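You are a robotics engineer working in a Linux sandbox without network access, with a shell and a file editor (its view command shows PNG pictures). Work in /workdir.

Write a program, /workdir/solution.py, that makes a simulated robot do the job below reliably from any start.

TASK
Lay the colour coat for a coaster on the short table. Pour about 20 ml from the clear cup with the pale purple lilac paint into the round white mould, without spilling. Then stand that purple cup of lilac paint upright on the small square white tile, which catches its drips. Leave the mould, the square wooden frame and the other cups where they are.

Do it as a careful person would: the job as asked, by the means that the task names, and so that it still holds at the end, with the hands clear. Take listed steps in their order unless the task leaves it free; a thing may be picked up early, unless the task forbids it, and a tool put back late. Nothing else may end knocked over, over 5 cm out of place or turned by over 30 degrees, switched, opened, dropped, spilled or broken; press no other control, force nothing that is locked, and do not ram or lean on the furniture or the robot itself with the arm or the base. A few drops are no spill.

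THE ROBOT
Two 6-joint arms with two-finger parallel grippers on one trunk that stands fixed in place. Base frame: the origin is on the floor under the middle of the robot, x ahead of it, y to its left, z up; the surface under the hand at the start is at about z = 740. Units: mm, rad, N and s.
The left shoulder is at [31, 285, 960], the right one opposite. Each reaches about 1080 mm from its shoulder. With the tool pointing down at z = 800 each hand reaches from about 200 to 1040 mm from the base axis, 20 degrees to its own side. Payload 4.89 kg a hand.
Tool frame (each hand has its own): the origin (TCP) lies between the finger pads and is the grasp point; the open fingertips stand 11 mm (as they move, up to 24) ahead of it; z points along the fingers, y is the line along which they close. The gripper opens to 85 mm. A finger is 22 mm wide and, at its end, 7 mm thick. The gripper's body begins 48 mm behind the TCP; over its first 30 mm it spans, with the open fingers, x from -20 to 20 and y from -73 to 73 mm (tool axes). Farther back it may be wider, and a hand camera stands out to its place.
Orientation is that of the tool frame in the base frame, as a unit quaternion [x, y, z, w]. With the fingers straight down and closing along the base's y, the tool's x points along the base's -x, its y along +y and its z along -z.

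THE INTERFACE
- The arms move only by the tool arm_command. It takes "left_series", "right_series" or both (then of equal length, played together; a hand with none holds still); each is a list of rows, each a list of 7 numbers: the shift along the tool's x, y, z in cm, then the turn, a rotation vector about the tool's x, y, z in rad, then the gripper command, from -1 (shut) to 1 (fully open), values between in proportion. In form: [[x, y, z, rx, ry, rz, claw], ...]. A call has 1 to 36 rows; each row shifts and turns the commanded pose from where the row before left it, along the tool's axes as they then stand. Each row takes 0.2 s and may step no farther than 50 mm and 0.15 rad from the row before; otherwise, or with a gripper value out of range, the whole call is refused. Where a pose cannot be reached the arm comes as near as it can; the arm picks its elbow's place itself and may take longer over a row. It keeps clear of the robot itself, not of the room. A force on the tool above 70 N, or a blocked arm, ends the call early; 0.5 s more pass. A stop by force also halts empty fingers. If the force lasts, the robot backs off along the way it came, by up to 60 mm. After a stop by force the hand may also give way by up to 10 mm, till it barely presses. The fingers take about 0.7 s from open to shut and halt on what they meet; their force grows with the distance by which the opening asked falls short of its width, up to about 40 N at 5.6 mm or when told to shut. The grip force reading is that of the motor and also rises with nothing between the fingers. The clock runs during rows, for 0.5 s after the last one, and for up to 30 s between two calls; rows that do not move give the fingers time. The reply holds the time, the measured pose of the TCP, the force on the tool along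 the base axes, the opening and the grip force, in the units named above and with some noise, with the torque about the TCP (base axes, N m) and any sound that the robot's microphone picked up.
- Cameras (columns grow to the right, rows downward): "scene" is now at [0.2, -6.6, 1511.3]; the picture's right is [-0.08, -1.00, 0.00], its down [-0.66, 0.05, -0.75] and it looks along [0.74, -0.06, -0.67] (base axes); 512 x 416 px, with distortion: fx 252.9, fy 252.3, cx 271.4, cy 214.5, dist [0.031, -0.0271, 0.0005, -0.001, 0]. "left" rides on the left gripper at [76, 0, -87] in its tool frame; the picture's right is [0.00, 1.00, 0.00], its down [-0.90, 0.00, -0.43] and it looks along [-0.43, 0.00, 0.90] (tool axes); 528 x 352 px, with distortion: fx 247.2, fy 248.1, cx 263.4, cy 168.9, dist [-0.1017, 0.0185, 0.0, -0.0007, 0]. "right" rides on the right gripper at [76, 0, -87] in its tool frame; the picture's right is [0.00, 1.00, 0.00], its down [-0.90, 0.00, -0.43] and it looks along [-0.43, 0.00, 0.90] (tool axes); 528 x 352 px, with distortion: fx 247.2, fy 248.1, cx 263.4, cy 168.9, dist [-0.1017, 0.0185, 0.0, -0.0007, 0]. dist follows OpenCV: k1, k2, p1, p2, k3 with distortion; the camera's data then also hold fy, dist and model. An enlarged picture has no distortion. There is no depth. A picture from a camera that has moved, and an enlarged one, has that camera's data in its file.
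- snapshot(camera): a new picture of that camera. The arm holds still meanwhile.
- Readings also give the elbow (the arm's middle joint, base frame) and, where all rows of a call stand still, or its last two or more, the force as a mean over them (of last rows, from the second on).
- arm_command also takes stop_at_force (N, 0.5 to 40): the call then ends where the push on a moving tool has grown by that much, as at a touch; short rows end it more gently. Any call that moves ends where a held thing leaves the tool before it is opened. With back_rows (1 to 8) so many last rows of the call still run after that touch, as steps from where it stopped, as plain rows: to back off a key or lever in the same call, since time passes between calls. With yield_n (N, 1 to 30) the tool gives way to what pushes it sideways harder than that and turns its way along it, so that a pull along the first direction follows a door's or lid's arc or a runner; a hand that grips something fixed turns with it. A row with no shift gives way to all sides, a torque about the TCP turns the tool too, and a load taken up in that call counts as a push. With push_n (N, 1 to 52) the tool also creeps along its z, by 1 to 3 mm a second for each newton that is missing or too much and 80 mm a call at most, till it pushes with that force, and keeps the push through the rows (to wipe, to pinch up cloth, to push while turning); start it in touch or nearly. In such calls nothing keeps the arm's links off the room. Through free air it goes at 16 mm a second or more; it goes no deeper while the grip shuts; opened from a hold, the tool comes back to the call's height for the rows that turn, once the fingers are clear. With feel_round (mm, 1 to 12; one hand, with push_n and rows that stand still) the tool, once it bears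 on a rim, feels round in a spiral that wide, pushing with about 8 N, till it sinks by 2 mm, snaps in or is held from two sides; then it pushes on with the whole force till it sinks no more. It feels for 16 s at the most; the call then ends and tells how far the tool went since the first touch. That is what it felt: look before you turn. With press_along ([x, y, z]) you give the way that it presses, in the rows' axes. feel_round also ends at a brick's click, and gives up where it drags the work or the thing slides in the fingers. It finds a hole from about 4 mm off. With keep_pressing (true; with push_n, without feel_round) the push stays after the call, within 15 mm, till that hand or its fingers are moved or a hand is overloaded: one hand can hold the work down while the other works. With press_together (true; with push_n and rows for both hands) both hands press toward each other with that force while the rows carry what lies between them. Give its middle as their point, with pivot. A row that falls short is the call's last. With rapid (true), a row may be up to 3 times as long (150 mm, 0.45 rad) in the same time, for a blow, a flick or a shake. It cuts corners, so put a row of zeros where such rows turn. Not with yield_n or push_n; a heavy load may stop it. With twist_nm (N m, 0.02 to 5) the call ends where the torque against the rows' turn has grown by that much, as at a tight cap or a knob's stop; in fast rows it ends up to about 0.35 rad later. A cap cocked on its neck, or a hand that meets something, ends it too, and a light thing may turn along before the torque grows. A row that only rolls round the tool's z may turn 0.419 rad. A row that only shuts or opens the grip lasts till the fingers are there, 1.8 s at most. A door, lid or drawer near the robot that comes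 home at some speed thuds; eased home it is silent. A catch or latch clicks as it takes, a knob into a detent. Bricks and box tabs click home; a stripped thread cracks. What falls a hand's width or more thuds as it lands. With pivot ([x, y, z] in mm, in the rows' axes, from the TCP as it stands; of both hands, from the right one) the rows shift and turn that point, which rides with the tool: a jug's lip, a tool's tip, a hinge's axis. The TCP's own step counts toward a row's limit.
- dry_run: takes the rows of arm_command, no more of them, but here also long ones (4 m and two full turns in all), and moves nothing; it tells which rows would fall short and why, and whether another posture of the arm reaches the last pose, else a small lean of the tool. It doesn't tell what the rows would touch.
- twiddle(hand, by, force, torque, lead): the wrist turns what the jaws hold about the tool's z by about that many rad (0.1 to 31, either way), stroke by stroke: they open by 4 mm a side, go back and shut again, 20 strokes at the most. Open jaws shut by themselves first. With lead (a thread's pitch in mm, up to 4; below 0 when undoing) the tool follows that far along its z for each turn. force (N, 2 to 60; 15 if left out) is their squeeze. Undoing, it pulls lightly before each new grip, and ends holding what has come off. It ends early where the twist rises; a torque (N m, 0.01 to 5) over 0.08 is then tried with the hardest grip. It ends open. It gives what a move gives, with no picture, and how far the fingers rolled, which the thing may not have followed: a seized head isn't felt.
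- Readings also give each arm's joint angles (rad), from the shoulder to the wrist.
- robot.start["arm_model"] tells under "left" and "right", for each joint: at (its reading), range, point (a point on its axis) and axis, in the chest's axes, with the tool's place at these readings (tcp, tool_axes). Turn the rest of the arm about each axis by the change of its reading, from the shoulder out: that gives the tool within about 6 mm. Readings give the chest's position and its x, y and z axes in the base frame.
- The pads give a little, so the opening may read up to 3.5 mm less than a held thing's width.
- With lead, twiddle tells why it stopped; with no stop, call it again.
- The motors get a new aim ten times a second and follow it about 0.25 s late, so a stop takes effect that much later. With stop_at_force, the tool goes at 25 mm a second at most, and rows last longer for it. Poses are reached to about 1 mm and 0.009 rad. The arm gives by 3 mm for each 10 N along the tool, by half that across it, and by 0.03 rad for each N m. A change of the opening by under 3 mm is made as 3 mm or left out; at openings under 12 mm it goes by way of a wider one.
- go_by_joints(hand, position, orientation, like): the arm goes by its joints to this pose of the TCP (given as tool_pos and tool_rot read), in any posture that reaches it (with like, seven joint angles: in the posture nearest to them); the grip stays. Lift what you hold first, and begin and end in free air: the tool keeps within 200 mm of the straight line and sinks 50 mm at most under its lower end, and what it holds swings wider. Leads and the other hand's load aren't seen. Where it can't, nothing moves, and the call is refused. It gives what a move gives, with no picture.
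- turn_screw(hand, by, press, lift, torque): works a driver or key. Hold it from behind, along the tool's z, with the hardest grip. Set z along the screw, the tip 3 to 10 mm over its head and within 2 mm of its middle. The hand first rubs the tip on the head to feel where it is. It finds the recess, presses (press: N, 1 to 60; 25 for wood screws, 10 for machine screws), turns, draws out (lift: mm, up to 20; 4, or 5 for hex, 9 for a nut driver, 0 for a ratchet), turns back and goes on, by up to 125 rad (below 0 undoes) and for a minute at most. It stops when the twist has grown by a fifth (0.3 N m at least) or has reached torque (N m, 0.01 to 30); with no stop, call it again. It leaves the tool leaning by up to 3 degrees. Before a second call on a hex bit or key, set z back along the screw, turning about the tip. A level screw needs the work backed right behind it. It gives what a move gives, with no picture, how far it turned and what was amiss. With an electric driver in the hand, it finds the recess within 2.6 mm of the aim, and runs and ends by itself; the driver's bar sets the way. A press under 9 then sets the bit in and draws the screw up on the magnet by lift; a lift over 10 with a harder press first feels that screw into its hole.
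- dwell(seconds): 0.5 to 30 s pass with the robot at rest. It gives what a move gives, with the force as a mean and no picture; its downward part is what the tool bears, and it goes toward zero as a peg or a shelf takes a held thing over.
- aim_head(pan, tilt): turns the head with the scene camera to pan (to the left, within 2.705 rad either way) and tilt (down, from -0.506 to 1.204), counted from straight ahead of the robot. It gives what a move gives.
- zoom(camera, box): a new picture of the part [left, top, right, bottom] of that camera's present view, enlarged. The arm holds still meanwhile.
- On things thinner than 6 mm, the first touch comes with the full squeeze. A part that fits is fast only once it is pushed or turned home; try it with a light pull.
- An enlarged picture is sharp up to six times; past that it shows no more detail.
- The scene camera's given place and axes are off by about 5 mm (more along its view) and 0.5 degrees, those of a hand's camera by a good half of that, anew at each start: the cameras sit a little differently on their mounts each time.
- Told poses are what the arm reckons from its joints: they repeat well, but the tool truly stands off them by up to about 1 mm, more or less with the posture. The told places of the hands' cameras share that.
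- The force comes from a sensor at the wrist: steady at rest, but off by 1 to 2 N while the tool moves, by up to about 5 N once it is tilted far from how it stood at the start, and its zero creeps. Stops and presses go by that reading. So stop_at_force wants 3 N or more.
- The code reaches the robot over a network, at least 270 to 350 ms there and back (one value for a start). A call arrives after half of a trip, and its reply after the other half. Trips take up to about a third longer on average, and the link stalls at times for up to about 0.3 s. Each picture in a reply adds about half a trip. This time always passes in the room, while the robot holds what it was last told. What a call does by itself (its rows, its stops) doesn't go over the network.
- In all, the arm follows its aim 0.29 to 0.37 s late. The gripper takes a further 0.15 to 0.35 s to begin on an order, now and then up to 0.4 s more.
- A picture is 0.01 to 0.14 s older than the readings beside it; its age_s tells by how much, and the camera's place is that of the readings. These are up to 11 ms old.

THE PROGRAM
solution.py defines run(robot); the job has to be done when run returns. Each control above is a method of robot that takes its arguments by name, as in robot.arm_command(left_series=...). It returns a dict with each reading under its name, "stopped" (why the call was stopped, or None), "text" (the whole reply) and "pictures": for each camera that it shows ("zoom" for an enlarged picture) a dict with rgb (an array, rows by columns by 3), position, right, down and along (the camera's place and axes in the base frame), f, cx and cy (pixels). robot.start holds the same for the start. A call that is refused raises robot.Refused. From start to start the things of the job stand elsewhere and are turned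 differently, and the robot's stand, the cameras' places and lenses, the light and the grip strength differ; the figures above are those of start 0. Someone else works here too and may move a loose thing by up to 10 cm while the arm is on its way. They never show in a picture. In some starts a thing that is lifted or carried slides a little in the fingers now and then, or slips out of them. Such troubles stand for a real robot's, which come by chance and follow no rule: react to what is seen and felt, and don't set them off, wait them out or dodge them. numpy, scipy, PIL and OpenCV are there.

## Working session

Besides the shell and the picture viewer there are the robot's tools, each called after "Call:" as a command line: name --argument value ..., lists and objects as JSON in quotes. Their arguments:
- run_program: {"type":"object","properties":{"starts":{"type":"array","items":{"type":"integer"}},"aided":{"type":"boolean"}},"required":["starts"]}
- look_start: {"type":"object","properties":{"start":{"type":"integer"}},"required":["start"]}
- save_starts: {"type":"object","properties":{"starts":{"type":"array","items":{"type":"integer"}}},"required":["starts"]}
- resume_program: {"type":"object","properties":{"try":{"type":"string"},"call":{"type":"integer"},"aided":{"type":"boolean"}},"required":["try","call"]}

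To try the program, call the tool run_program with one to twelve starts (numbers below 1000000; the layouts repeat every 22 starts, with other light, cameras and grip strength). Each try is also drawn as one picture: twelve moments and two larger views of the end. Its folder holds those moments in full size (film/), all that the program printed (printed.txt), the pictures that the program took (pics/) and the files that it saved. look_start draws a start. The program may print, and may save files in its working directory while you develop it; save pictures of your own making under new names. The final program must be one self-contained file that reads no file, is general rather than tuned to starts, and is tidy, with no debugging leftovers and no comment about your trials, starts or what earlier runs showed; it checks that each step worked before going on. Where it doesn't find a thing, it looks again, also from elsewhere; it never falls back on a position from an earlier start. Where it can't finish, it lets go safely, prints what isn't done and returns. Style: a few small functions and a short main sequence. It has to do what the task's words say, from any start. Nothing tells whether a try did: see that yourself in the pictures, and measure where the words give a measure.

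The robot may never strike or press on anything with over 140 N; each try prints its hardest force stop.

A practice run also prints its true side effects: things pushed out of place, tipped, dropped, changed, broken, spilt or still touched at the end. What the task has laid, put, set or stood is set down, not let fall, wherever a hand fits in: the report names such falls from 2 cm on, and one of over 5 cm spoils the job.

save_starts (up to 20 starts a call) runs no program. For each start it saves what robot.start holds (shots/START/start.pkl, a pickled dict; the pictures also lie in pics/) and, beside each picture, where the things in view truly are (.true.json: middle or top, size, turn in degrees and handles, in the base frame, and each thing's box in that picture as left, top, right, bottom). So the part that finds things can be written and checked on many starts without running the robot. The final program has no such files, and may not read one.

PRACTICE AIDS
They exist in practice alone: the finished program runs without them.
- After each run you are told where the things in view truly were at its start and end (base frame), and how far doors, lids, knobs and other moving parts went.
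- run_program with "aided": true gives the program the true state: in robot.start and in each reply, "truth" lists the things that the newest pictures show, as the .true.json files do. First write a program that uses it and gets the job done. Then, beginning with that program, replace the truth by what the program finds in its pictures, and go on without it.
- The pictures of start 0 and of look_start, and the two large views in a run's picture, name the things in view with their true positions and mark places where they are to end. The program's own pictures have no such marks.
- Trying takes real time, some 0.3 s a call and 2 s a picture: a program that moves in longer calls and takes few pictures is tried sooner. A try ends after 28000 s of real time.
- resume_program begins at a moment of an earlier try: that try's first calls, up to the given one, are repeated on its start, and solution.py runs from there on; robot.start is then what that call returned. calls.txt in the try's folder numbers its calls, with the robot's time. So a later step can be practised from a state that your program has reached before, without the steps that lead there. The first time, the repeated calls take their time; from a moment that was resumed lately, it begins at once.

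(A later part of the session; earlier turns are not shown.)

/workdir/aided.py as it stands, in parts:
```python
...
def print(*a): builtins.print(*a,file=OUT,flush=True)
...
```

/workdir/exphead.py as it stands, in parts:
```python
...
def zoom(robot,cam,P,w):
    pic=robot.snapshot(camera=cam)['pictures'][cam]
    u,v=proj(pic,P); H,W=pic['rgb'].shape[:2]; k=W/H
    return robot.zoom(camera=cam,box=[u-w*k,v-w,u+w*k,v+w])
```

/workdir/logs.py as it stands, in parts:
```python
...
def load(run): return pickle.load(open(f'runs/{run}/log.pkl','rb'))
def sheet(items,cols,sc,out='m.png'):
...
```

View /workdir/m.png

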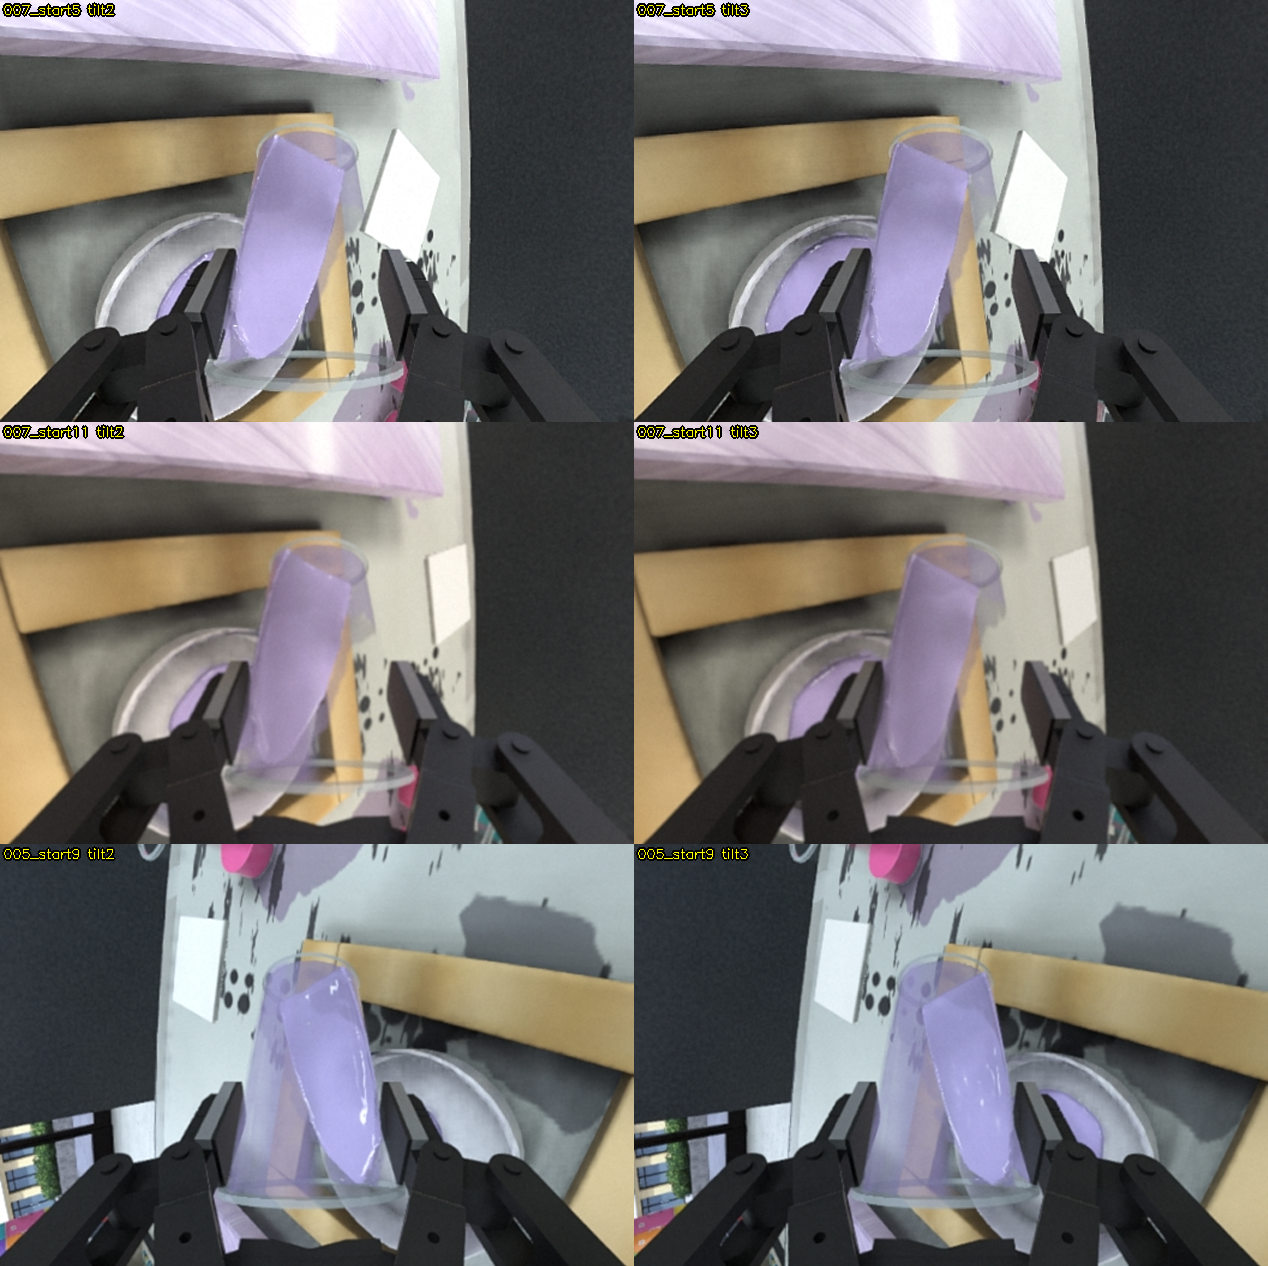

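```bash
cd /workdir && cat > part1.py <<'E'
"""Pour about 20 ml of lilac paint into the mould, then stand the cup on the tile.

Things are found by laying their outlines over the pictures. The paint is poured in a few
goes; after each, the level in the cup and the puddle in the mould tell how much has run.
"""
import cv2
import numpy as np
from scipy import ndimage
from scipy.optimize import differential_evolution
from scipy.spatial.transform import Rotation

# Lengths are in mm, volumes in ml, forces in N and angles in rad.
UP = np.array([0.0, 0.0, 1.0])
DEG = np.pi / 180
TABLE_Z, TILE_Z, MOULD_Z, PUDDLE_Z = 740.0, 747.0, 764.0, 747.0
TABLE_MIDDLE, TABLE_SPAN = np.array([860.0, -60.0, TABLE_Z]), (300, 400)
TILE_HALF, MOULD_R, PUDDLE_DEPTH = 50.0, 54.0, 4.4
FLOOR_R, FLOOR_H, TAPER = 21.6, 1.0, 0.106      # the cup's inside
RIM_R, RIM_H, RIM_THICK = 34.4, 85.5, 2.2       # the cup's rim


class Unfinished(Exception):
    """A step could not be done."""


# ---------------------------------------------------------------- geometry

def unit(v):
    return v / (np.linalg.norm(v, axis=-1, keepdims=True) + 1e-9)


def way(angle):
    """The level direction at this angle from straight ahead."""
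    return np.stack([np.cos(angle), np.sin(angle), 0.0 * angle], axis=-1)


def apart(a, b):
    return np.linalg.norm((a - b)[..., :2], axis=-1)


def grid(middle, span, pitch):
    x, y = np.meshgrid(*(np.arange(-s, s + 0.1, pitch) for s in span))
    return middle + np.stack([x, y, 0 * x], axis=-1)


def volume(level):
    top = FLOOR_R + TAPER * (level - FLOOR_H)
    return np.pi / (3 * TAPER) * (top ** 3 - FLOOR_R ** 3) / 1000


# ---------------------------------------------------------------- pictures

def project(pic, points):
    rays = points - pic["position"]
    depth = np.maximum(rays @ pic["along"], 1.0)
    x, y = rays @ pic["right"] / depth, rays @ pic["down"] / depth
    k1, k2 = pic.get("dist", (0, 0))[:2]
    r2 = np.minimum(x * x + y * y, 2.5)
    bend = 1 + k1 * r2 + k2 * r2 * r2
    return np.stack([pic["cx"] + pic["f"] * x * bend, pic["cy"] + pic.get("fy", pic["f"]) * y * bend], axis=-1)


def sample(layer, pixels):
    return cv2.remap(layer, pixels.astype(np.float32), None, cv2.INTER_LINEAR, borderValue=np.nan)


def develop(pic):
    """Add layers of lightness and colour that do not depend on exposure or colour cast."""
    logs = np.log(cv2.GaussianBlur(pic["rgb"].astype(np.float32), (0, 0), 0.8) + 25)
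    light = logs.mean(axis=-1)
    colour = logs - light[..., None]
    grey = (np.abs(colour[..., 1]) < 0.04) & (np.ptp(colour, axis=-1) < 0.25) & (light > np.percentile(light, 30))
    if grey.any():
        colour = colour - np.median(colour[grey], axis=0)
    r, g, b = np.moveaxis(colour, -1, 0)
    lilac = (r + b) / 2 - g - 3 * (r - b - 0.08).clip(0) - 2 * (g - r).clip(0)
    return dict(pic, light=light, blue=b - g + 0.3 * light, lilac=lilac.clip(-0.02), vivid=np.ptp(colour, axis=-1))


def edge(pic, layer, curves, gap, scale):
    """The rise (-1 to 1) of a layer across each point of the curves, within a gap in mm."""
    pixels = project(pic, curves)
    reach = np.maximum(gap * pic["f"] / np.linalg.norm(curves - pic["position"], axis=-1, keepdims=True), 1.1)
    across = unit(np.gradient(pixels, axis=-2))[..., ::-1] * [1, -1] * reach
    rise = sample(pic[layer], pixels + across) - sample(pic[layer], pixels - across)
    return np.tanh(np.nan_to_num(rise) / scale)


def climb(score, middle, reach):
    """The best parameters within reach of the middle, and their score."""
    best = differential_evolution(lambda x: -score(x.T), np.c_[middle - reach, middle + reach], strategy="rand1bin",
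                                  popsize=20, maxiter=4 * len(middle) ** 2, mutation=(0.4, 0.8), recombination=0.95,
                                  tol=0, seed=0, polish=False, vectorized=True, updating="deferred")
    return best.x, -best.fun


# ---------------------------------------------------------------- outlines

def cup_outline(eye, foot, axis, level):
    """The edges of the paint and of the rim as seen from the eye, for many cups at once."""
    height = ((eye - foot) * axis).sum(axis=-1, keepdims=True)
    flat = eye - foot - height * axis
    front = unit(flat)
    side = np.cross(axis, front)
    r0 = FLOOR_R - TAPER * FLOOR_H
    limb = np.arccos(np.minimum((r0 + TAPER * height) / np.linalg.norm(flat, axis=-1, keepdims=True), 0.9))

    def ring(angle, z, radius=None):
        radius = r0 + TAPER * z if radius is None else radius
        parts = ((radius * np.cos(angle), front), (radius * np.sin(angle), side), (z, axis))
        return foot[:, None] + sum(np.asarray(size)[..., None] * along[:, None] for size, along in parts)

    def surface(angle):
        slope = (front[:, 2:] * np.cos(angle) + side[:, 2:] * np.sin(angle)) / axis[:, 2:]
        return (level[:, None] - slope * r0) / (1 + TAPER * slope)

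    turn, rise = np.linspace(-1, 1, 28), np.linspace(0.1, 0.9, 12)
    near, far = 0.95 * limb * turn, np.pi + (np.pi - limb) * turn
    paint = (ring(near, FLOOR_H), ring(limb, surface(limb) * rise), ring(far, surface(far)),
             ring(-limb, surface(-limb) * rise[::-1]))
    rim = (ring(-near, RIM_H, RIM_R), ring(near, RIM_H - RIM_THICK, RIM_R), ring(far[:, ::-1], RIM_H - RIM_THICK, RIM_R))
    return paint, ring(near, surface(near)), rim


def paint_score(pic, outline, gap):
    paint, meniscus, _ = outline
    rises = [edge(pic, "lilac", curve, gap, 0.1) for curve in paint] + [edge(pic, "blue", meniscus, gap, 0.1)]
    return np.hstack(rises).mean(axis=-1)


def rim_score(pic, outline, gap):
    return np.hstack([edge(pic, "light", curve, gap, 0.3) for curve in outline[2]]).clip(0).mean(axis=-1)


def cup_score(pic, places, levels, gap):
    return paint_score(pic, cup_outline(pic["position"], places, UP + 0 * places, levels), gap)


def mould_score(pic, places, widths, gap):
    circle = way(np.linspace(0, 2 * np.pi, 64))
    outer = edge(pic, "light", places[:, None] + (MOULD_R + 1) * circle, gap, 0.15)
    inner = edge(pic, "light", places[:, None] + (MOULD_R - widths)[:, None, None] * circle[::-1], gap, 0.15)
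    return (0.7 * outer + 0.3 * inner).mean(axis=-1)


def tile_score(pic, places, turns, gap):
    out = turns[:, None] + np.arange(4) * np.pi / 2
    along = np.linspace(-0.9, 0.9, 14)[:, None] * way(out + np.pi / 2)[:, :, None]
    sides = places[:, None, None] + TILE_HALF * (way(out)[:, :, None] + along)
    return np.mean([edge(pic, "light", sides[:, k], gap, 0.12).mean(axis=-1) for k in range(4)], axis=0)


# For each thing: its score, the first guesses and the play of its shape parameter, and the least score.
THINGS = {"cup": (cup_score, (16.0, 27.0), 9.0, 0.4),
          "mould": (mould_score, (2.0,), 1.5, 0.3),
          "tile": (tile_score, np.arange(0, 90, 15) * DEG, 10 * DEG, 0.35)}


def find(pic, name, near, span):
    """The place of a thing within the span round a point and at that point's height, or None."""
    score, shapes, play, least = THINGS[name]
    places = grid(near, span, 5.0)
    rough = np.array([[score(pic, row, np.full(len(row), shape), 5.0) for row in places] for shape in shapes])
    best = rough.max(axis=0)
    peaks = np.argwhere(best == ndimage.maximum_filter(best, 7))
    fits = []
    for i, j in sorted(peaks, key=lambda peak: -best[tuple(peak)])[:4]:
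        guess = np.r_[places[i, j], shapes[rough[:, i, j].argmax()]]
        guess, _ = climb(lambda x: score(pic, x[:, :3], x[:, 3], 2.5), guess, np.array([10, 10, 8, play]))
        fits.append(climb(lambda x: score(pic, x[:, :3], x[:, 3], 1.0), guess, np.array([3, 3, 3, play / 3])))
    fit, quality = max(fits, key=lambda pair: pair[1])
    ray = fit[:3] - pic["position"]
    DBG.append((name, fit, quality, sorted(q for _, q in fits)[-2] if len(fits) > 1 else 0))
    return pic["position"] + ray * (near[2] - pic["position"][2]) / ray[2] if quality >= least else None
DBG = []
E
cat > ev1.py <<'E'
from part1 import *; from logs import *; import sys,time,glob
np.set_printoptions(precision=1,suppress=True,linewidth=200,floatmode='fixed')
Z={'cup':740,'mould':764,'tile':747}
def tru(e,n):
    k={'cup':'paint cup','mould':'coaster mold','tile':'ceramic tile'}[n]
    return np.array([t for t in e['truth'] if t['name']==k][0]['centre'])
for run in sys.argv[1:]:
    L={e['tag']:e for e in load(run)}; print(run)
    for tag,n,span in [('survey','cup',0),('survey','mould',0),('survey','tile',0),('pre140','cup',120),('pre70','cup',30),('pre0','cup',15),('mould','mould',100),('level0','mould',100),('tile70','tile',120),('tile0','tile',30),('placed','cup',60)]:
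        T=tru(L['survey'],n) if tag!='placed' else tru(L[tag],n); z=Z[n]+7*(tag=='placed'); t0=time.time()
        near=np.r_[T[:2]+[3,2],z] if span else np.r_[TABLE_MIDDLE[:2],z]
        p=find(develop(L[tag]['pic']),n,near,(span,span) if span else TABLE_SPAN); d=DBG[-1]
        print(f'  {tag:7s}{n:6s}',None if p is None else (p-T)[:2],f'dz {d[1][2]-z:.1f} sh {d[1][3]:.1f} q {d[2]:.2f} 2nd {d[3]:.2f} {time.time()-t0:.1f}s')
E
python3 ev1.py 007_start1 007_start10 005_start9
```

```text
007_start1
  survey cup    [-4.6 -6.4] dz 6.6 sh 26.7 q 0.72 2nd 0.47 2.4s
  survey mould  [-5.6 -5.8] dz -8.3 sh 4.0 q 0.82 2nd 0.28 1.1s
  survey tile   [-4.5 -6.4] dz -6.4 sh 1.1 q 0.93 2nd 0.53 1.8s
  pre140 cup    [-1.9 -1.8] dz -3.1 sh 27.0 q 0.61 2nd 0.40 1.5s
  pre70  cup    [-2.4 -1.3] dz -2.3 sh 26.7 q 0.63 2nd 0.00 0.4s
  pre0   cup    [-2.9 -0.4] dz -4.0 sh 27.7 q 0.69 2nd 0.00 0.4s
  mould  mould  [-5.2 -0.5] dz -4.4 sh 3.1 q 0.54 2nd 0.22 0.8s
  level0 mould  [-2.5 -1.5] dz -4.2 sh 2.3 q 0.55 2nd 0.18 0.8s
  tile70 tile   [-4.9 -0.8] dz -5.8 sh 1.1 q 0.72 2nd 0.54 0.9s
  tile0  tile   [-4.1 -1.2] dz -5.4 sh 1.1 q 0.77 2nd 0.21 0.6s
  placed cup    [-1.5 -1.6] dz -8.1 sh 22.2 q 0.61 2nd 0.25 1.4s
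007_start10
  survey cup    [4.2 3.7] dz 10.6 sh 24.4 q 0.67 2nd 0.50 2.2s
  survey mould  [2.7 4.0] dz -9.3 sh 4.0 q 0.79 2nd 0.27 1.0s
  survey tile   [5.7 4.6] dz -1.0 sh 0.2 q 0.82 2nd 0.61 1.7s
  pre140 cup    [ 1.8 -0.8] dz 1.9 sh 24.1 q 0.55 2nd 0.23 1.5s
  pre70  cup    [ 2.1 -1.2] dz 1.8 sh 23.2 q 0.61 2nd 0.00 0.4s
  pre0   cup    [ 0.8 -0.5] dz -0.8 sh 24.0 q 0.70 2nd 0.00 0.4s
  mould  mould  [-0.4  0.5] dz -2.2 sh 3.2 q 0.53 2nd 0.21 0.8s
  level0 mould  [ 0.6 -0.2] dz -2.0 sh 2.2 q 0.57 2nd 0.14 0.8s
  tile70 tile   [-0.4 -0.2] dz -2.9 sh 0.2 q 0.61 2nd 0.41 0.9s
  tile0  tile   [-0.5 -0.2] dz -2.9 sh 0.2 q 0.62 2nd 0.32 0.6s
  placed cup    [ 3.4 -0.6] dz 4.1 sh 15.0 q 0.52 2nd 0.11 1.5s
005_start9
  survey cup    [8.2 9.4] dz 10.8 sh 25.3 q 0.73 2nd 0.36 2.4s
  survey mould  [ 8.1 10.0] dz -6.4 sh 4.0 q 0.82 2nd 0.27 1.1s
  survey tile   [12.0  9.9] dz -2.6 sh -0.0 q 0.91 2nd 0.57 1.8s
  pre140 cup    [ 2.2 -1.1] dz 2.5 sh 24.6 q 0.60 2nd 0.25 1.5s
  pre70  cup    [ 1.4 -1.0] dz 1.5 sh 24.9 q 0.64 2nd 0.00 0.4s
  pre0   cup    [ 0.7 -1.1] dz 0.1 sh 25.2 q 0.67 2nd 0.00 0.4s
  mould  mould  [ 2.7 -0.8] dz 1.0 sh 4.0 q 0.53 2nd 0.20 0.9s
  level0 mould  [ 1.1 -0.3] dz 0.9 sh 3.0 q 0.54 2nd 0.14 0.9s
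  tile70 tile   [-0.4 -1.3] dz -0.8 sh -0.0 q 0.61 2nd 0.33 0.9s
  tile0  tile   [-1.8 -1.3] dz -1.2 sh -0.0 q 0.57 2nd 0.22 0.4s
  placed cup    [ 2.7 -0.5] dz 0.5 sh 17.4 q 0.56 2nd 0.24 1.5s
```

```bash
cd /workdir && grep -h "err" runs/007_start12/out.txt | tail -22 | awk '{print $(NF-1),$NF}' | tr '\n' ';'; echo; grep -h "err" runs/005_start2/out.txt | tail -22 | awk '{print $(NF-1),$NF}' | tr '\n' ';'; echo; grep -h "down at" runs/00[57]*/out.txt; tail -12 runs/007_start12/calls.txt | cut -c1-200; python3 - <<'E'
import pickle
d=pickle.load(open('shots/0/start.pkl','rb'))
print([k for k in d]); print(d['arm_model']['left']['point'][:2], d['arm_model']['right']['point'][:2]); print(d['chest position'])
E
```

```text
85.1 0.2;85.1 0.0;60.4 3.8;60.4 4.4;60.0 3.3;60.0 3.5;60.0 3.0;60.0 3.1;59.7 2.6;59.7 3.0;59.7 3.1;59.3 2.9;59.3 2.3;59.7 2.0;59.7 1.9;59.7 1.8;59.7 2.3;59.3 2.2;59.3 1.6;58.5 0.4;85.1 0.0;85.1 0.0;

down at [1015.5   59.3  800.9] [-1.7, 1.3, -1.2]
down at [1046.8   98.8  808.9] [0.7, -0.3, 1.3]
down at [1064.5   93.6  808.8] [0.9, 3.1, 1.1]
down at [995.3 -39.3 803.4] [-0.9, -1.3, 0.7]
down at [1038.3   19.4  809.8] [-1.4, 2.7, 0.9]
down at [974.2  81.9 807. ] [-1.9, -0.4, -0.5]
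54 135.6 s zoom
55 138.4 s arm_command
56 138.8 s snapshot
57 141.0 s arm_command
58 141.4 s snapshot
59 145.2 s arm_command
60 147.7 s arm_command
61 150.3 s arm_command
62 150.6 s snapshot
63 151.2 s zoom
64 156.8 s arm_command
65 157.2 s zoom
['stopped', 'text', 'time', 'left_tool_pos', 'left_tool_rot', 'left_ft_force', 'left_torque', 'left_opening', 'left_finger_force', 'left_joint angles', 'left_elbow', 'right_tool_pos', 'right_tool_rot', 'right_ft_force', 'right_torque', 'right_opening', 'right_finger_force', 'right_joint angles', 'right_elbow', 'chest position', 'chest axes', 'head pan, tilt', 'pictures', 'arm_model']
[[60.0, 420.0, 0.0], [31.2, 285.0, 0.0]] [[60.0, -420.0, 0.0], [55.8, -282.1, 0.0]]
[0.0, -0.1, 960.0]grep: runs/005_start2/out.txt: No such file or directory
```

```bash
cd /workdir && python3 - <<'E'
s=open('part1.py').read()
i=s.index('def find(pic')
s=s[:i]+'''def find(pic, name, near, span):
    """Where the picture shows a thing, within the span round a point; None if it does not."""
    score, shapes, play, least = THINGS[name]
    places = grid(near, span, 5.0)
    rough = np.array([[score(pic, row, np.full(len(row), shape), 5.0) for row in places] for shape in shapes])
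    best = rough.max(axis=0)
    peaks = np.argwhere(best == ndimage.maximum_filter(best, 7))
    fits = []
    for i, j in sorted(peaks, key=lambda peak: -best[tuple(peak)])[:4]:
        guess = np.r_[places[i, j], shapes[rough[:, i, j].argmax()]]
        guess, _ = climb(lambda x: score(pic, x[:, :3], x[:, 3], 2.5), guess, np.array([10, 10, 8, play]))
        fits.append(climb(lambda x: score(pic, x[:, :3], x[:, 3], 1.0), guess, np.array([3, 3, 3, play / 3])))
    fit, quality = max(fits, key=lambda pair: pair[1])
    dbg("find", name, fit, quality, sorted([0] + [q for _, q in fits])[-2])  #DBG
    return fit[:3] if quality >= least else None


def at_height(pic, point, z):
    """The point moved along its line of sight to a known height."""
    ray = point - pic["position"]
    return pic["position"] + ray * (z - pic["position"][2]) / ray[2]


def locate(pic, name, near, span):
    seen = find(pic, name, near, span)
    return None if seen is None else at_height(pic, seen, near[2])


def other_cups(pic):
    """Points on the table where strongly coloured paint stands."""
    places = grid(TABLE_MIDDLE + 22 * UP, TABLE_SPAN, 4.0)
    vivid = sample(pic["vivid"], project(pic, places)) > 0.75
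    return places[ndimage.binary_opening(vivid, iterations=2)]


def puddle_volume(pic, mould):
    """The paint in the mould, from the area that it covers."""
    floor = grid(mould - PUDDLE_BELOW_RIM * UP, (MOULD_R, MOULD_R), 0.5)
    lilac = np.nan_to_num(sample(pic["lilac"], project(pic, floor)))
    inside = apart(floor, mould) < MOULD_R - 8
    wet = inside & (lilac > max(0.06, 0.6 * np.percentile(lilac[inside], 90)))
    wet = ndimage.binary_fill_holes(ndimage.binary_opening(wet, iterations=4))
    dbg("puddle", pic, floor, wet)  #DBG
    return wet.sum() * 0.25 * PUDDLE_DEPTH / 1000


def enlarge(robot, camera, pic, point, radius):
    """A close view of a ball of this radius round a point of the picture."""
    size = np.array(pic["rgb"].shape[1::-1])
    half = size * min(radius * pic["f"] / np.linalg.norm(point - pic["position"]) / size[1], 0.5)
    middle = np.clip(project(pic, point), half, size - half)
    return robot.zoom(camera=camera, box=np.r_[middle - half, middle + half].tolist())["pictures"]["zoom"]
'''
s=s.replace("TABLE_Z, TILE_Z, MOULD_Z, PUDDLE_Z = 740.0, 747.0, 764.0, 747.0","TABLE_Z = 740.0\nHEIGHTS = {\"cup\": TABLE_Z, \"tile\": TABLE_Z + 7, \"mould\": TABLE_Z + 24}    # of the foot, the top and the rim")
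s=s.replace("TILE_HALF, MOULD_R, PUDDLE_DEPTH = 50.0, 54.0, 4.4","TILE_HALF, MOULD_R = 50.0, 54.0\nPUDDLE_DEPTH, PUDDLE_BELOW_RIM = 4.4, 17.0")
s=s.replace("RIM_R, RIM_H, RIM_THICK = 34.4, 85.5, 2.2       # the cup's rim\n","""RIM_R, RIM_H, RIM_THICK = 34.4, 85.5, 2.2       # the cup's rim
GRIP_H, GRIP_FORCE, OPEN = 65.0, 6.5, 85.0      # the thin cup bears only a light grip
CARRY_Z, OVER_CUPS_Z = TABLE_Z + 42, TABLE_Z + 105
WANTED, ENOUGH = 20.0, 18.5
""")
s=s.replace('''    """A step could not be done."""
''','''    """A step could not be done."""


class StartOver(Exception):
    """The cup is out of the hand and has to be picked up again."""
''')
s=s.replace('''def grid(''','''def facing(heading):
    """The tool's axes with the fingers slanting 45 degrees down; its camera then sees the cup from the side."""
    y, z = way(heading + np.pi / 2), unit(way(heading) - UP)
    return np.column_stack([np.cross(y, z), y, z])


def rotation(vector):
    return Rotation.from_rotvec(vector).as_matrix()


def grid(''')
s=s.replace('(2.0,), 1.5, 0.3)','(3.0,), 1.5, 0.35)').replace('9.0, 0.4)','9.0, 0.42)').replace('10 * DEG, 0.35)','10 * DEG, 0.42)')
open('part1.py','w').write(s)
E
cat > part2.py <<'E'


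# ---------------------------------------------------------------- the arm

class Arm:
    """One arm with its gripper, its camera and the cup that it may hold."""

    def __init__(self, robot, side):
        self.robot, self.side, self.state = robot, side, robot.start
        self.sign = 1 if side == "left" else -1
        self.shoulder = np.array(robot.start["arm_model"][side]["point"][0])
        self.width = OPEN
        self.foot = self.axis = None        # the held cup, in tool axes
        self.lens_shift = np.zeros(3)       # how far the camera is from its told place, in tool axes

    def read(self, name):
        return self.state[f"{self.side}_{name}"]

    def pose(self):
        return np.array(self.read("tool_pos")), Rotation.from_quat(self.read("tool_rot")).as_matrix()

    def bearing(self, place):
        return np.arctan2(place[1] - self.shoulder[1], place[0] - self.shoulder[0])

    def reaches(self, place, heading):
        return apart(place - WRIST_BACK * way(heading), self.shoulder) <= WRIST_REACH

    def play(self, poses, **options):
        """Go through the poses, one row each."""
        for first in range(0, len(poses), 36):
            (place, turn), rows = self.pose(), []
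            for next_place, next_turn in poses[first:first + 36]:
                spin = Rotation.from_matrix(turn.T @ next_turn).as_rotvec()
                rows.append([*(turn.T @ (next_place - place) / 10).tolist(), *spin.tolist(), 2 * self.width / OPEN - 1])
                place, turn = next_place, next_turn
            self.state = self.robot.arm_command(**{f"{self.side}_series": rows}, **options)
            if self.state["stopped"]:
                return

    def move(self, place, turn):
        """Go straight to a pose, starting and stopping softly, and check that the hand got there."""
        stride, twist = (45, 0.13) if self.foot is None else (18, 0.08)
        for _ in range(3):
            start, start_turn = self.pose()
            spin = Rotation.from_matrix(start_turn.T @ turn).as_rotvec()
            rows = 2 + int(np.pi / 2 * max(np.linalg.norm(place - start) / stride, np.linalg.norm(spin) / twist))
            self.play([(start + (place - start) * s, start_turn @ rotation(spin * s)) for s in eased(rows)])
            self.keep_hold()
            if np.linalg.norm(self.pose()[0] - place) < 6:
                return
        raise Unfinished(f"the {self.side} hand could not get to {place.round()}")

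    def park(self):
        """Rise and draw aside, out of the head's view."""
        place, turn = self.pose()
        if place[2] < OVER_CUPS_Z + 60:
            self.move(np.r_[place[:2], OVER_CUPS_Z + 60], turn)
        self.move(np.array([550.0, 460.0 * self.sign, 1050.0]), np.diag([-1.0, 1.0, -1.0]))

    def grip(self, width):
        self.width = width
        self.play([self.pose()] * 4)

    def squeeze(self):
        """Close by small steps until the cup is held lightly; False if there is nothing to hold."""
        while self.read("finger_force") < GRIP_FORCE:
            if self.width < 2 * FLOOR_R + 5:
                return False
            self.grip(min(self.width - 3, 63.0))
        return True

    def keep_hold(self):
        if self.foot is not None and not self.squeeze():
            self.release()
            raise StartOver

    def release(self):
        """Open and back away along the fingers."""
        self.foot = self.axis = None
        self.grip(OPEN)
        place, turn = self.pose()
        self.move(place - 130 * turn[:, 2], turn)

    def holding(self, foot, heading, tip=np.eye(3)):
        """The pose that has the held cup's foot at a place, upright or else tipped so."""
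        turn = tip @ rotation(np.cross(facing(heading) @ self.axis, UP)) @ facing(heading)
        return foot - turn @ self.foot, turn

    def cup_foot(self):
        place, turn = self.pose()
        return place + turn @ self.foot

    def look(self, point=None, radius=None):
        """A picture from the hand; with a point and a radius, also a close view of that."""
        pics = [self.robot.snapshot(camera=self.side)["pictures"][self.side]]
        if point is not None:
            pics.append(enlarge(self.robot, self.side, pics[0], point, radius))
        pics = [develop(dict(pic, position=pic["position"] + self.pose()[1] @ self.lens_shift)) for pic in pics]
        return pics[0] if point is None else pics


def see_cup_in_hand(arm):
    """Note how the cup sits between the fingers; give the paint in it and the picture."""
    def cups(x):
        axis = unit(np.c_[x[:, 3:5], np.ones(len(x))]) @ frame.T
        return place + x[:, :3] @ frame.T - GRIP_H * axis, axis

    def score(x, gap):
        outline = cup_outline(whole["position"], *cups(x), x[:, 5])
        return 0.6 * paint_score(close, outline, gap) + 0.4 * rim_score(whole, outline, gap)

    for _ in range(3):
        place, turn = arm.pose()
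        frame = turn @ facing(0.0).T
        whole, close = arm.look(place - (GRIP_H - 16) * frame[:, 2], 33)
        fit, _ = climb(lambda x: score(x, 1.0), np.array([1, 0, 3, 0, 0, 21]), np.array([13, 5, 12, 0.22, 0.07, 16]))
        fit, quality = climb(lambda x: score(x, 0.37), fit, np.array([3, 1.5, 3, 0.05, 0.03, 2]))
        dbg("held", arm, fit, quality, whole, close, cup_outline(whole["position"], *cups(fit[None]), fit[5:]))  #DBG
        if quality > 0.33:
            (foot,), (axis,) = cups(fit[None])
            arm.foot, arm.axis = turn.T @ (foot - place), turn.T @ axis
            return volume(fit[5]), whole
        arm.state = arm.robot.dwell(seconds=3)
        arm.keep_hold()
    raise Unfinished("the cup cannot be made out between the fingers")


# ---------------------------------------------------------------- the table

class Table:
    """What is known of the things on the table and of the pouring."""

    def __init__(self, robot):
        self.robot = robot
        self.places = {}
        self.cups = np.empty((0, 3))
        self.full = None
        self.poured = 0.0

    def room(self, points):
        """How far the points keep from the other cups' paint."""
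        return apart(np.reshape(points, (-1, 1, 3)), self.cups).min(initial=np.inf)

    def look_from_head(self, names):
        """Look for these things from several turns of the head; give those not found."""
        for pan, tilt in ((-0.06, 0.73), (0.25, 0.7), (-0.35, 0.8)):
            self.robot.aim_head(pan=pan, tilt=tilt)
            wide = self.robot.snapshot(camera="scene")["pictures"]["scene"]
            pic = develop(enlarge(self.robot, "scene", wide, TABLE_MIDDLE + [-40, 300 * (pan + 0.06), 0], 380))
            if not self.places:
                self.cups = other_cups(pic)
            names = [name for name in names if not self.spot(pic, name, TABLE_MIDDLE, TABLE_SPAN)]
            if not names:
                break
        return names

    def spot(self, pic, name, near, span):
        place = locate(pic, name, np.r_[near[:2], HEIGHTS[name]], span)
        if place is not None:
            self.places[name] = place
        return place is not None


def survey(arms, table):
    """Find the cup, the mould and the tile: from the head, or else from the hands."""
    for arm in arms:
        arm.park()
    missing = table.look_from_head(list(HEIGHTS))
    for arm in arms:
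        if missing:
            arm.move(np.array([600.0, 120.0 * arm.sign, 1080.0]), rotation([0, 0.3, 0]) @ facing(0.0))
            pic = arm.look()
            missing = [name for name in missing if not table.spot(pic, name, TABLE_MIDDLE, TABLE_SPAN)]
            arm.park()
    if missing:
        raise Unfinished(f"found no {' and no '.join(missing)}")


def best_heading(arm, table, place):
    """The heading with the most room for the hand at a place, and its merit (-inf: out of reach)."""
    def merit(heading):
        room = table.room(place + HAND_OUTLINE @ rotation(heading * UP).T)
        return min(room, 35) - 5 * abs(heading) if arm.reaches(place, heading) else -np.inf

    heading = max(arm.bearing(place) + np.array([0, -5, 5, -10, 10, -20, 20]) * DEG, key=merit)
    return heading, merit(heading)


def carry(arm, table, foot, heading):
    """Take the upright cup to a place: low over the table, or over the other cups where they are in the way."""
    start, turn = arm.cup_foot(), arm.pose()[1]
    start_heading = np.arctan2(-turn[0, 1], turn[1, 1])
    swept = [start + s * (foot - start) + HAND_OUTLINE @ rotation((start_heading + s * (heading - start_heading)) * UP).T
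             for s in np.linspace(0, 1, 20)]
    least = CARRY_Z if apart(start, foot) < 15 or table.room(swept) > 15 else OVER_CUPS_Z
    if apart(start, foot) >= 15 and start[2] < least - 5:
        arm.move(*arm.holding(np.r_[start[:2], least], start_heading))
    if apart(start, foot) >= 15 and foot[2] < least - 5:
        arm.move(*arm.holding(np.r_[foot[:2], least], heading))
    arm.move(*arm.holding(foot, heading))


def home_in(arm, table, name, go_to):
    """Go to a thing and look, until it is where the hand expects it; give the last picture."""
    for _ in range(6):
        expected = table.places[name]
        go_to(expected)
        pic = arm.look()
        if not table.spot(pic, name, expected, (130, 130)):
            look_again(arm, table, name)
        elif apart(table.places[name], expected) < 15:
            return pic
    raise Unfinished(f"could not close in on the {name}")


def look_again(arm, table, name):
    """Look for a thing from farther back, and then from the head."""
    for _ in range(2):
        place, turn = arm.pose()
        arm.move(place - 110 * turn[:, 2], turn)
        if table.spot(arm.look(), name, table.places[name], (180, 180)):
            return
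    if table.look_from_head([name]):
        raise Unfinished(f"lost sight of the {name}")


# ---------------------------------------------------------------- the steps

def choose_arm(arms, table):
    """The arm that reaches both the cup and the tile, with the most room."""
    def merit(arm):
        return sum(best_heading(arm, table, table.places[name])[1] for name in ("cup", "tile"))

    return max(arms, key=lambda arm: (merit(arm), -apart(table.places["tile"], arm.shoulder)))


def pick_up(arm, table):
    """Slide the open fingers round the cup, watching that it stays put, then grip it."""
    def stand_off(cup, back):
        turn = facing(best_heading(arm, table, cup)[0])
        arm.move(cup + GRIP_H * UP - back * turn[:, 2], turn)

    def closes_in(back):
        cup = table.places["cup"]
        stand_off(cup, back)
        if table.spot(arm.look(), "cup", cup, (20, 20)) and apart(table.places["cup"], cup) < 6:
            return True
        stand_off(cup, 140)
        return False

    for _ in range(4):
        home_in(arm, table, "cup", lambda cup: stand_off(cup, 140))
        if closes_in(70) and closes_in(0):
            if arm.squeeze():
                break
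            arm.release()
    else:
        raise Unfinished("could not grip the cup")
    paint, pic = see_cup_in_hand(arm)
    shift = arm.pose()[1].T @ (at_height(pic, arm.cup_foot(), TABLE_Z) - arm.cup_foot())
    arm.lens_shift, arm.foot = arm.lens_shift + shift, arm.foot + shift
    dbg("shift", arm.lens_shift)  #DBG
    table.full = table.full or paint


def measure(arm, table):
    """Hold the cup upright over the mould; note what has been poured and give what is left."""
    def hover(mould):
        carry(arm, table, mould + [-25, 0, 50], 0.0)

    for _ in range(3):
        home_in(arm, table, "mould", hover)
        arm.state = arm.robot.dwell(seconds=2)
        left, pic = see_cup_in_hand(arm)
        mould = find(pic, "mould", table.places["mould"], (15, 15))
        if mould is not None:
            by_level, by_puddle = table.full - left, puddle_volume(pic, mould)
            dbg("measure", left, by_level, by_puddle)  #DBG
            table.poured = (by_level + by_puddle) / 2 if by_puddle > 0.5 else 0.0
            if abs(by_level - by_puddle) < 3:
                return table.full - table.poured
    raise Unfinished("the paint in the mould does not match what has left the cup")


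def pouring_pose(arm, mould, tilt):
    """The pose with the cup tipped between its far side and a finger, its lip over the mould's middle."""
    heading = arm.bearing(mould) - arm.sign * 30 * DEG
    outward = way(heading - arm.sign * 60 * DEG)
    tip = rotation(np.cross(UP, outward) * tilt)
    lip = mould + 2 * outward + (14 + max(RIM_H * np.cos(tilt) - 10 * np.sin(tilt), 18)) * UP
    return arm.holding(lip - tip @ (32 * outward + RIM_H * UP), heading, tip)


def tip_and_return(arm, mould, tilt):
    """Let paint run at this tilt, but no longer once the grip changes; tell whether it stayed steady."""
    def sweep(start, end, rows):
        arm.play([pouring_pose(arm, mould, start + (end - start) * s) for s in eased(rows)])

    arm.move(*pouring_pose(arm, mould, 0.0))
    grip = arm.read("finger_force")
    steady = lambda: not arm.state["stopped"] and abs(arm.read("finger_force") - grip) < 1.3
    reached = 0.0
    for angle, rows in ((tilt - 10 * DEG, 24), (tilt, 10)):
        if steady():
            sweep(reached, angle, rows)
            reached = angle
    until = arm.state["time"] + FLOW_TIME
    while steady() and arm.state["time"] < until:
        arm.state = arm.robot.dwell(seconds=0.7)
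    was_steady = steady()
    dbg("tilted", arm, tilt, was_steady)  #DBG
    sweep(reached, 0.0, 26)
    arm.keep_hold()
    return was_steady


def pour(arm, table):
    """Pour in ever smaller goes, learning from each how much a tilt leaves in the cup."""
    left, lean = measure(arm, table), 0.0
    for _ in range(10):
        if table.poured >= ENOUGH:
            return
        lacking = WANTED - table.poured
        to_leave = left - (lacking if lacking < 8 else 0.68 * lacking)
        tilt = tilt_leaving(to_leave) + lean
        axis = arm.axis
        steady = tip_and_return(arm, table.places["mould"], tilt)
        left = measure(arm, table)
        if steady and np.linalg.norm(arm.axis - axis) < 1.5 * DEG:
            lean += np.clip(tilt_leaving(to_leave) - tilt_leaving(left), -3 * DEG, 3 * DEG)
    if table.poured < ENOUGH:
        raise Unfinished(f"only {table.poured:.0f} ml would pour")


def set_down(arm, table, place):
    """Lower the cup until it stands on a place, then let go."""
    heading = best_heading(arm, table, place)[0]
    for _ in range(3):
        carry(arm, table, place + 12 * UP, heading)
        arm.play([arm.holding(place + z * UP, heading) for z in range(10, -8, -2)], stop_at_force=4)
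        dbg("down", arm, place)  #DBG
        if arm.cup_foot()[2] < place[2] + 3:
            return arm.release()
        arm.move(*arm.holding(place + 25 * UP, heading))
        see_cup_in_hand(arm)
    raise Unfinished("the cup does not come to stand")


def stand_on_tile(arm, table):
    """Stand the cup on the tile and see that it is there."""
    def hover(tile, back):
        heading, merit = best_heading(arm, table, tile)
        carry(arm, table, tile - back * way(heading) + 38 * UP, heading)

    home_in(arm, table, "tile", lambda tile: hover(tile, 70))
    home_in(arm, table, "tile", lambda tile: hover(tile, 0))
    see_cup_in_hand(arm)
    tile = table.places["tile"]
    set_down(arm, table, tile)
    pic = arm.look()
    cup = locate(pic, "cup", tile, (40, 40))
    table.spot(pic, "tile", tile, (130, 130))
    if cup is None or apart(cup, table.places["tile"]) > TILE_HALF - FLOOR_R:
        table.places["cup"] = np.r_[tile[:2], TABLE_Z]
        raise StartOver


def do_job(arms, table):
    survey(arms, table)
    for _ in range(4):
        arm = choose_arm(arms, table)
        try:
            pick_up(arm, table)
            if table.poured < ENOUGH:
                pour(arm, table)
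            stand_on_tile(arm, table)
            return
        except StartOver:
            survey(arms, table)
    raise Unfinished("the cup would not stay in the hand or on the tile")


def run(robot):
    arms, table = [Arm(robot, "left"), Arm(robot, "right")], Table(robot)
    try:
        do_job(arms, table)
        print(f"Poured about {table.poured:.1f} ml; the cup stands on the tile.")
    except (Unfinished, robot.Refused) as trouble:
        print(f"Not done: {trouble}. About {table.poured:.0f} ml are in the mould; the cup is not on the tile.")
    for arm in arms:
        if arm.foot is not None:
            set_down(arm, table, table.places["cup"])
        arm.park()
E
python3 - <<'E'
s=open('/workdir/part1.py').read()
s=s.replace("WANTED, ENOUGH = 20.0, 18.5\n","""WANTED, ENOUGH, FLOW_TIME = 20.0, 18.5, 6.0
WRIST_BACK, WRIST_REACH = 171.0, 894.0          # level distances: from the TCP, and at most from the shoulder
HAND_OUTLINE = np.array([[0, 0, 0], [5, 45, 0], [5, -45, 0], [-45, 65, 0], [-45, -65, 0], [-125, 15, 0], [-125, -15, 0]])
""")
s=s.replace('''def grid(''','''def eased(count):
    """Fractions of a way that is begun and ended softly."""
    return (1 - np.cos(np.linspace(0, np.pi, count + 1)[1:])) / 2


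def grid(''')
s=s.replace('''

# ---------------------------------------------------------------- pictures''','''

def tilt_leaving(paint):
    """The tilt from which this much of the thick paint stays in the cup."""
    return (74.2 - (paint - 28.3) / 2.6) * DEG


# ---------------------------------------------------------------- pictures''')
open('/workdir/part1.py','w').write(s)
E
cat > harness.py <<'E'


# ================= development harness =================
import pickle as _pk, builtins as _b, traceback as _tb
np.set_printoptions(precision=1, suppress=True, linewidth=200, floatmode='fixed')
_OUT = open('out.txt', 'w'); _LOG = []; _S = {'truth': [], 'time': 0, 'n': 0, 'last': {}, 'poured': []}
def _p(*a): _b.print(f"[{_S['n']} {_S['time']:.0f}s]", *a, file=_OUT, flush=True)
def _true(name):
    k = {'cup': 'paint cup', 'mould': 'coaster mold', 'tile': 'ceramic tile'}[name]
    t = [t for t in _S['truth'] if t['name'] == k]
    return t[0] if t else None
class _Spy:
    def __init__(s, r): s._r = r; s.start = r.start; s.Refused = r.Refused
    def __getattr__(s, n):
        def f(**k):
            r = getattr(s._r, n)(**k); _S['n'] += 1; _S['time'] = r.get('time', _S['time'])
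            if r.get('pictures'):
                _S['truth'] = r.get('truth', [])
                for c, pic in r['pictures'].items(): _LOG.append(dict(n=_S['n'], cam=c, pic={a: b for a, b in pic.items()}, truth=_S['truth']))
            if n in ('arm_command', 'dwell'):
                _S.setdefault('grip', []).append((_S['n'], _S['time'], n, r['left_opening'], r['left_finger_force'], r['right_opening'], r['right_finger_force']))
                if r['stopped']: _p('STOPPED', r['stopped'])
            return r
        return f
def _draw(pic, curves):
    im = pic['rgb'].copy()
    for c in curves:
        for u, v in project(pic, c.reshape(-1, 3)): cv2.circle(im, (int(u * 16), int(v * 16)), 10, (255, 255, 0), -1, cv2.LINE_AA, 4)
    return im[:, :, ::-1]
def dbg(kind, *a):
    if kind == 'find':
        t = _true(a[0]); _p('find', a[0], a[1], f'q {a[2]:.2f} 2nd {a[3]:.2f}', 'true', t and t['centre'])
    elif kind == 'held':
        arm, x, q, whole, close, o = a; t = _true('cup')
        _p('held', x[:3], np.degrees(x[3:5]), f'h {x[5]:.2f} V {volume(x[5]):.1f} q {q:.2f}', arm.width, arm.read('opening'), arm.read('finger_force'), t and (t['centre'], t['tilt']))
        cs = [*o[0], o[1], *o[2]]; w, c = _draw(whole, cs), _draw(close, cs)
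        cv2.imwrite(f"held{_S['n']:03d}.jpg", np.hstack([w[:350], c[:350]]))
    elif kind == 'puddle':
        pic, floor, wet = a; im = cv2.remap(pic['rgb'], project(pic, floor).astype(np.float32), None, cv2.INTER_LINEAR)
        im[wet & ~ndimage.binary_erosion(wet)] = (255, 255, 0); cv2.imwrite(f"puddle{_S['n']:03d}.jpg", im[:, :, ::-1])
    elif kind == 'measure':
        _p(f'measure left {a[0]:.1f} level {a[1]:.1f} puddle {a[2]:.1f}'); _S['poured'].append(f'{a[1]:.1f}/{a[2]:.1f}')
    elif kind == 'tilted':
        arm = a[0]; _p('tilted', f'{np.degrees(a[1]):.1f} is {np.degrees(np.arccos((arm.pose()[1] @ arm.axis)[2])):.1f}', a[2], np.array(arm.read('joint angles')))
    elif kind == 'down':
        _p('down', a[0].side, a[0].cup_foot(), a[1], a[0].state['stopped'] is not None, a[0].read('ft_force'))
    else: _p(kind, *a)
_run = run
def run(robot):
    try: _run(_Spy(robot))
    except Exception: _p(_tb.format_exc()); raise
    finally:
        _b.print(' '.join(_S['poured'])); _pk.dump(dict(log=_LOG, grip=_S.get('grip')), open('log.pkl', 'wb'))
E
cat part1.py part2.py > main.py; rm part2.py; mv part1.py old_part1.py
cat > build.sh <<'E'
# build.sh dev | final
if [ "$1" = final ]; then grep -v '#DBG' main.py > solution.py; else cat main.py harness.py > solution.py; fi
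python3 -m py_compile solution.py && wc -l solution.py
E
cp solution.py aided_collect.py; sh build.sh dev
cat > ev2.py <<'E'
from main import *; from logs import *
it=[]
for run in ['007_start1','007_start3','007_start5','007_start10','007_start11','007_start12','005_start2','005_start9']:
    L={e['tag']:e for e in load(run)}; pic=develop(L['survey']['pic']); P=other_cups(pic); im=pic['rgb'].copy()
    for u,v in project(pic,P): im[int(v),int(u)]=(0,0,0)
    it.append((run,im[60:300,100:]))
sheet(it,3,1.2)
E
python3 ev2.py
```

```text
687 solution.py
```

View /workdir/m.png

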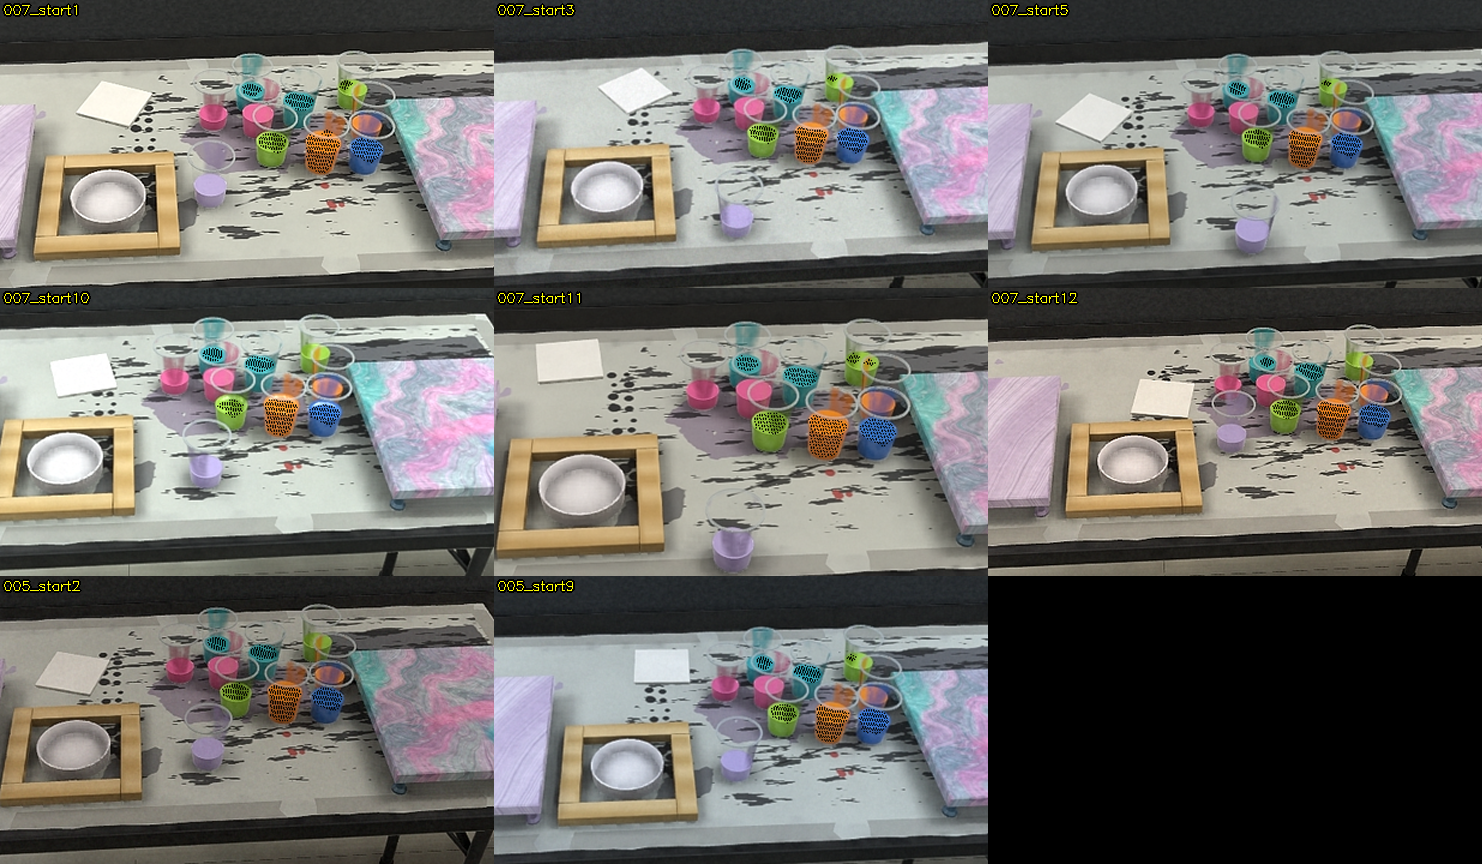

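```bash
cd /workdir && python3 - <<'E'
s=open('main.py').read()
s=s.replace('''    return dict(pic, light=light, blue=b - g + 0.3 * light, lilac=lilac.clip(-0.02), vivid=np.ptp(colour, axis=-1))''','''    vivid = np.maximum(np.ptp(colour, axis=-1), 2 * (r - g))
    return dict(pic, light=light, blue=b - g + 0.3 * light, lilac=lilac.clip(-0.02), vivid=vivid)''')
open('main.py','w').write(s)
E
sh build.sh dev; python3 ev2.py
```

```text
688 solution.py
```

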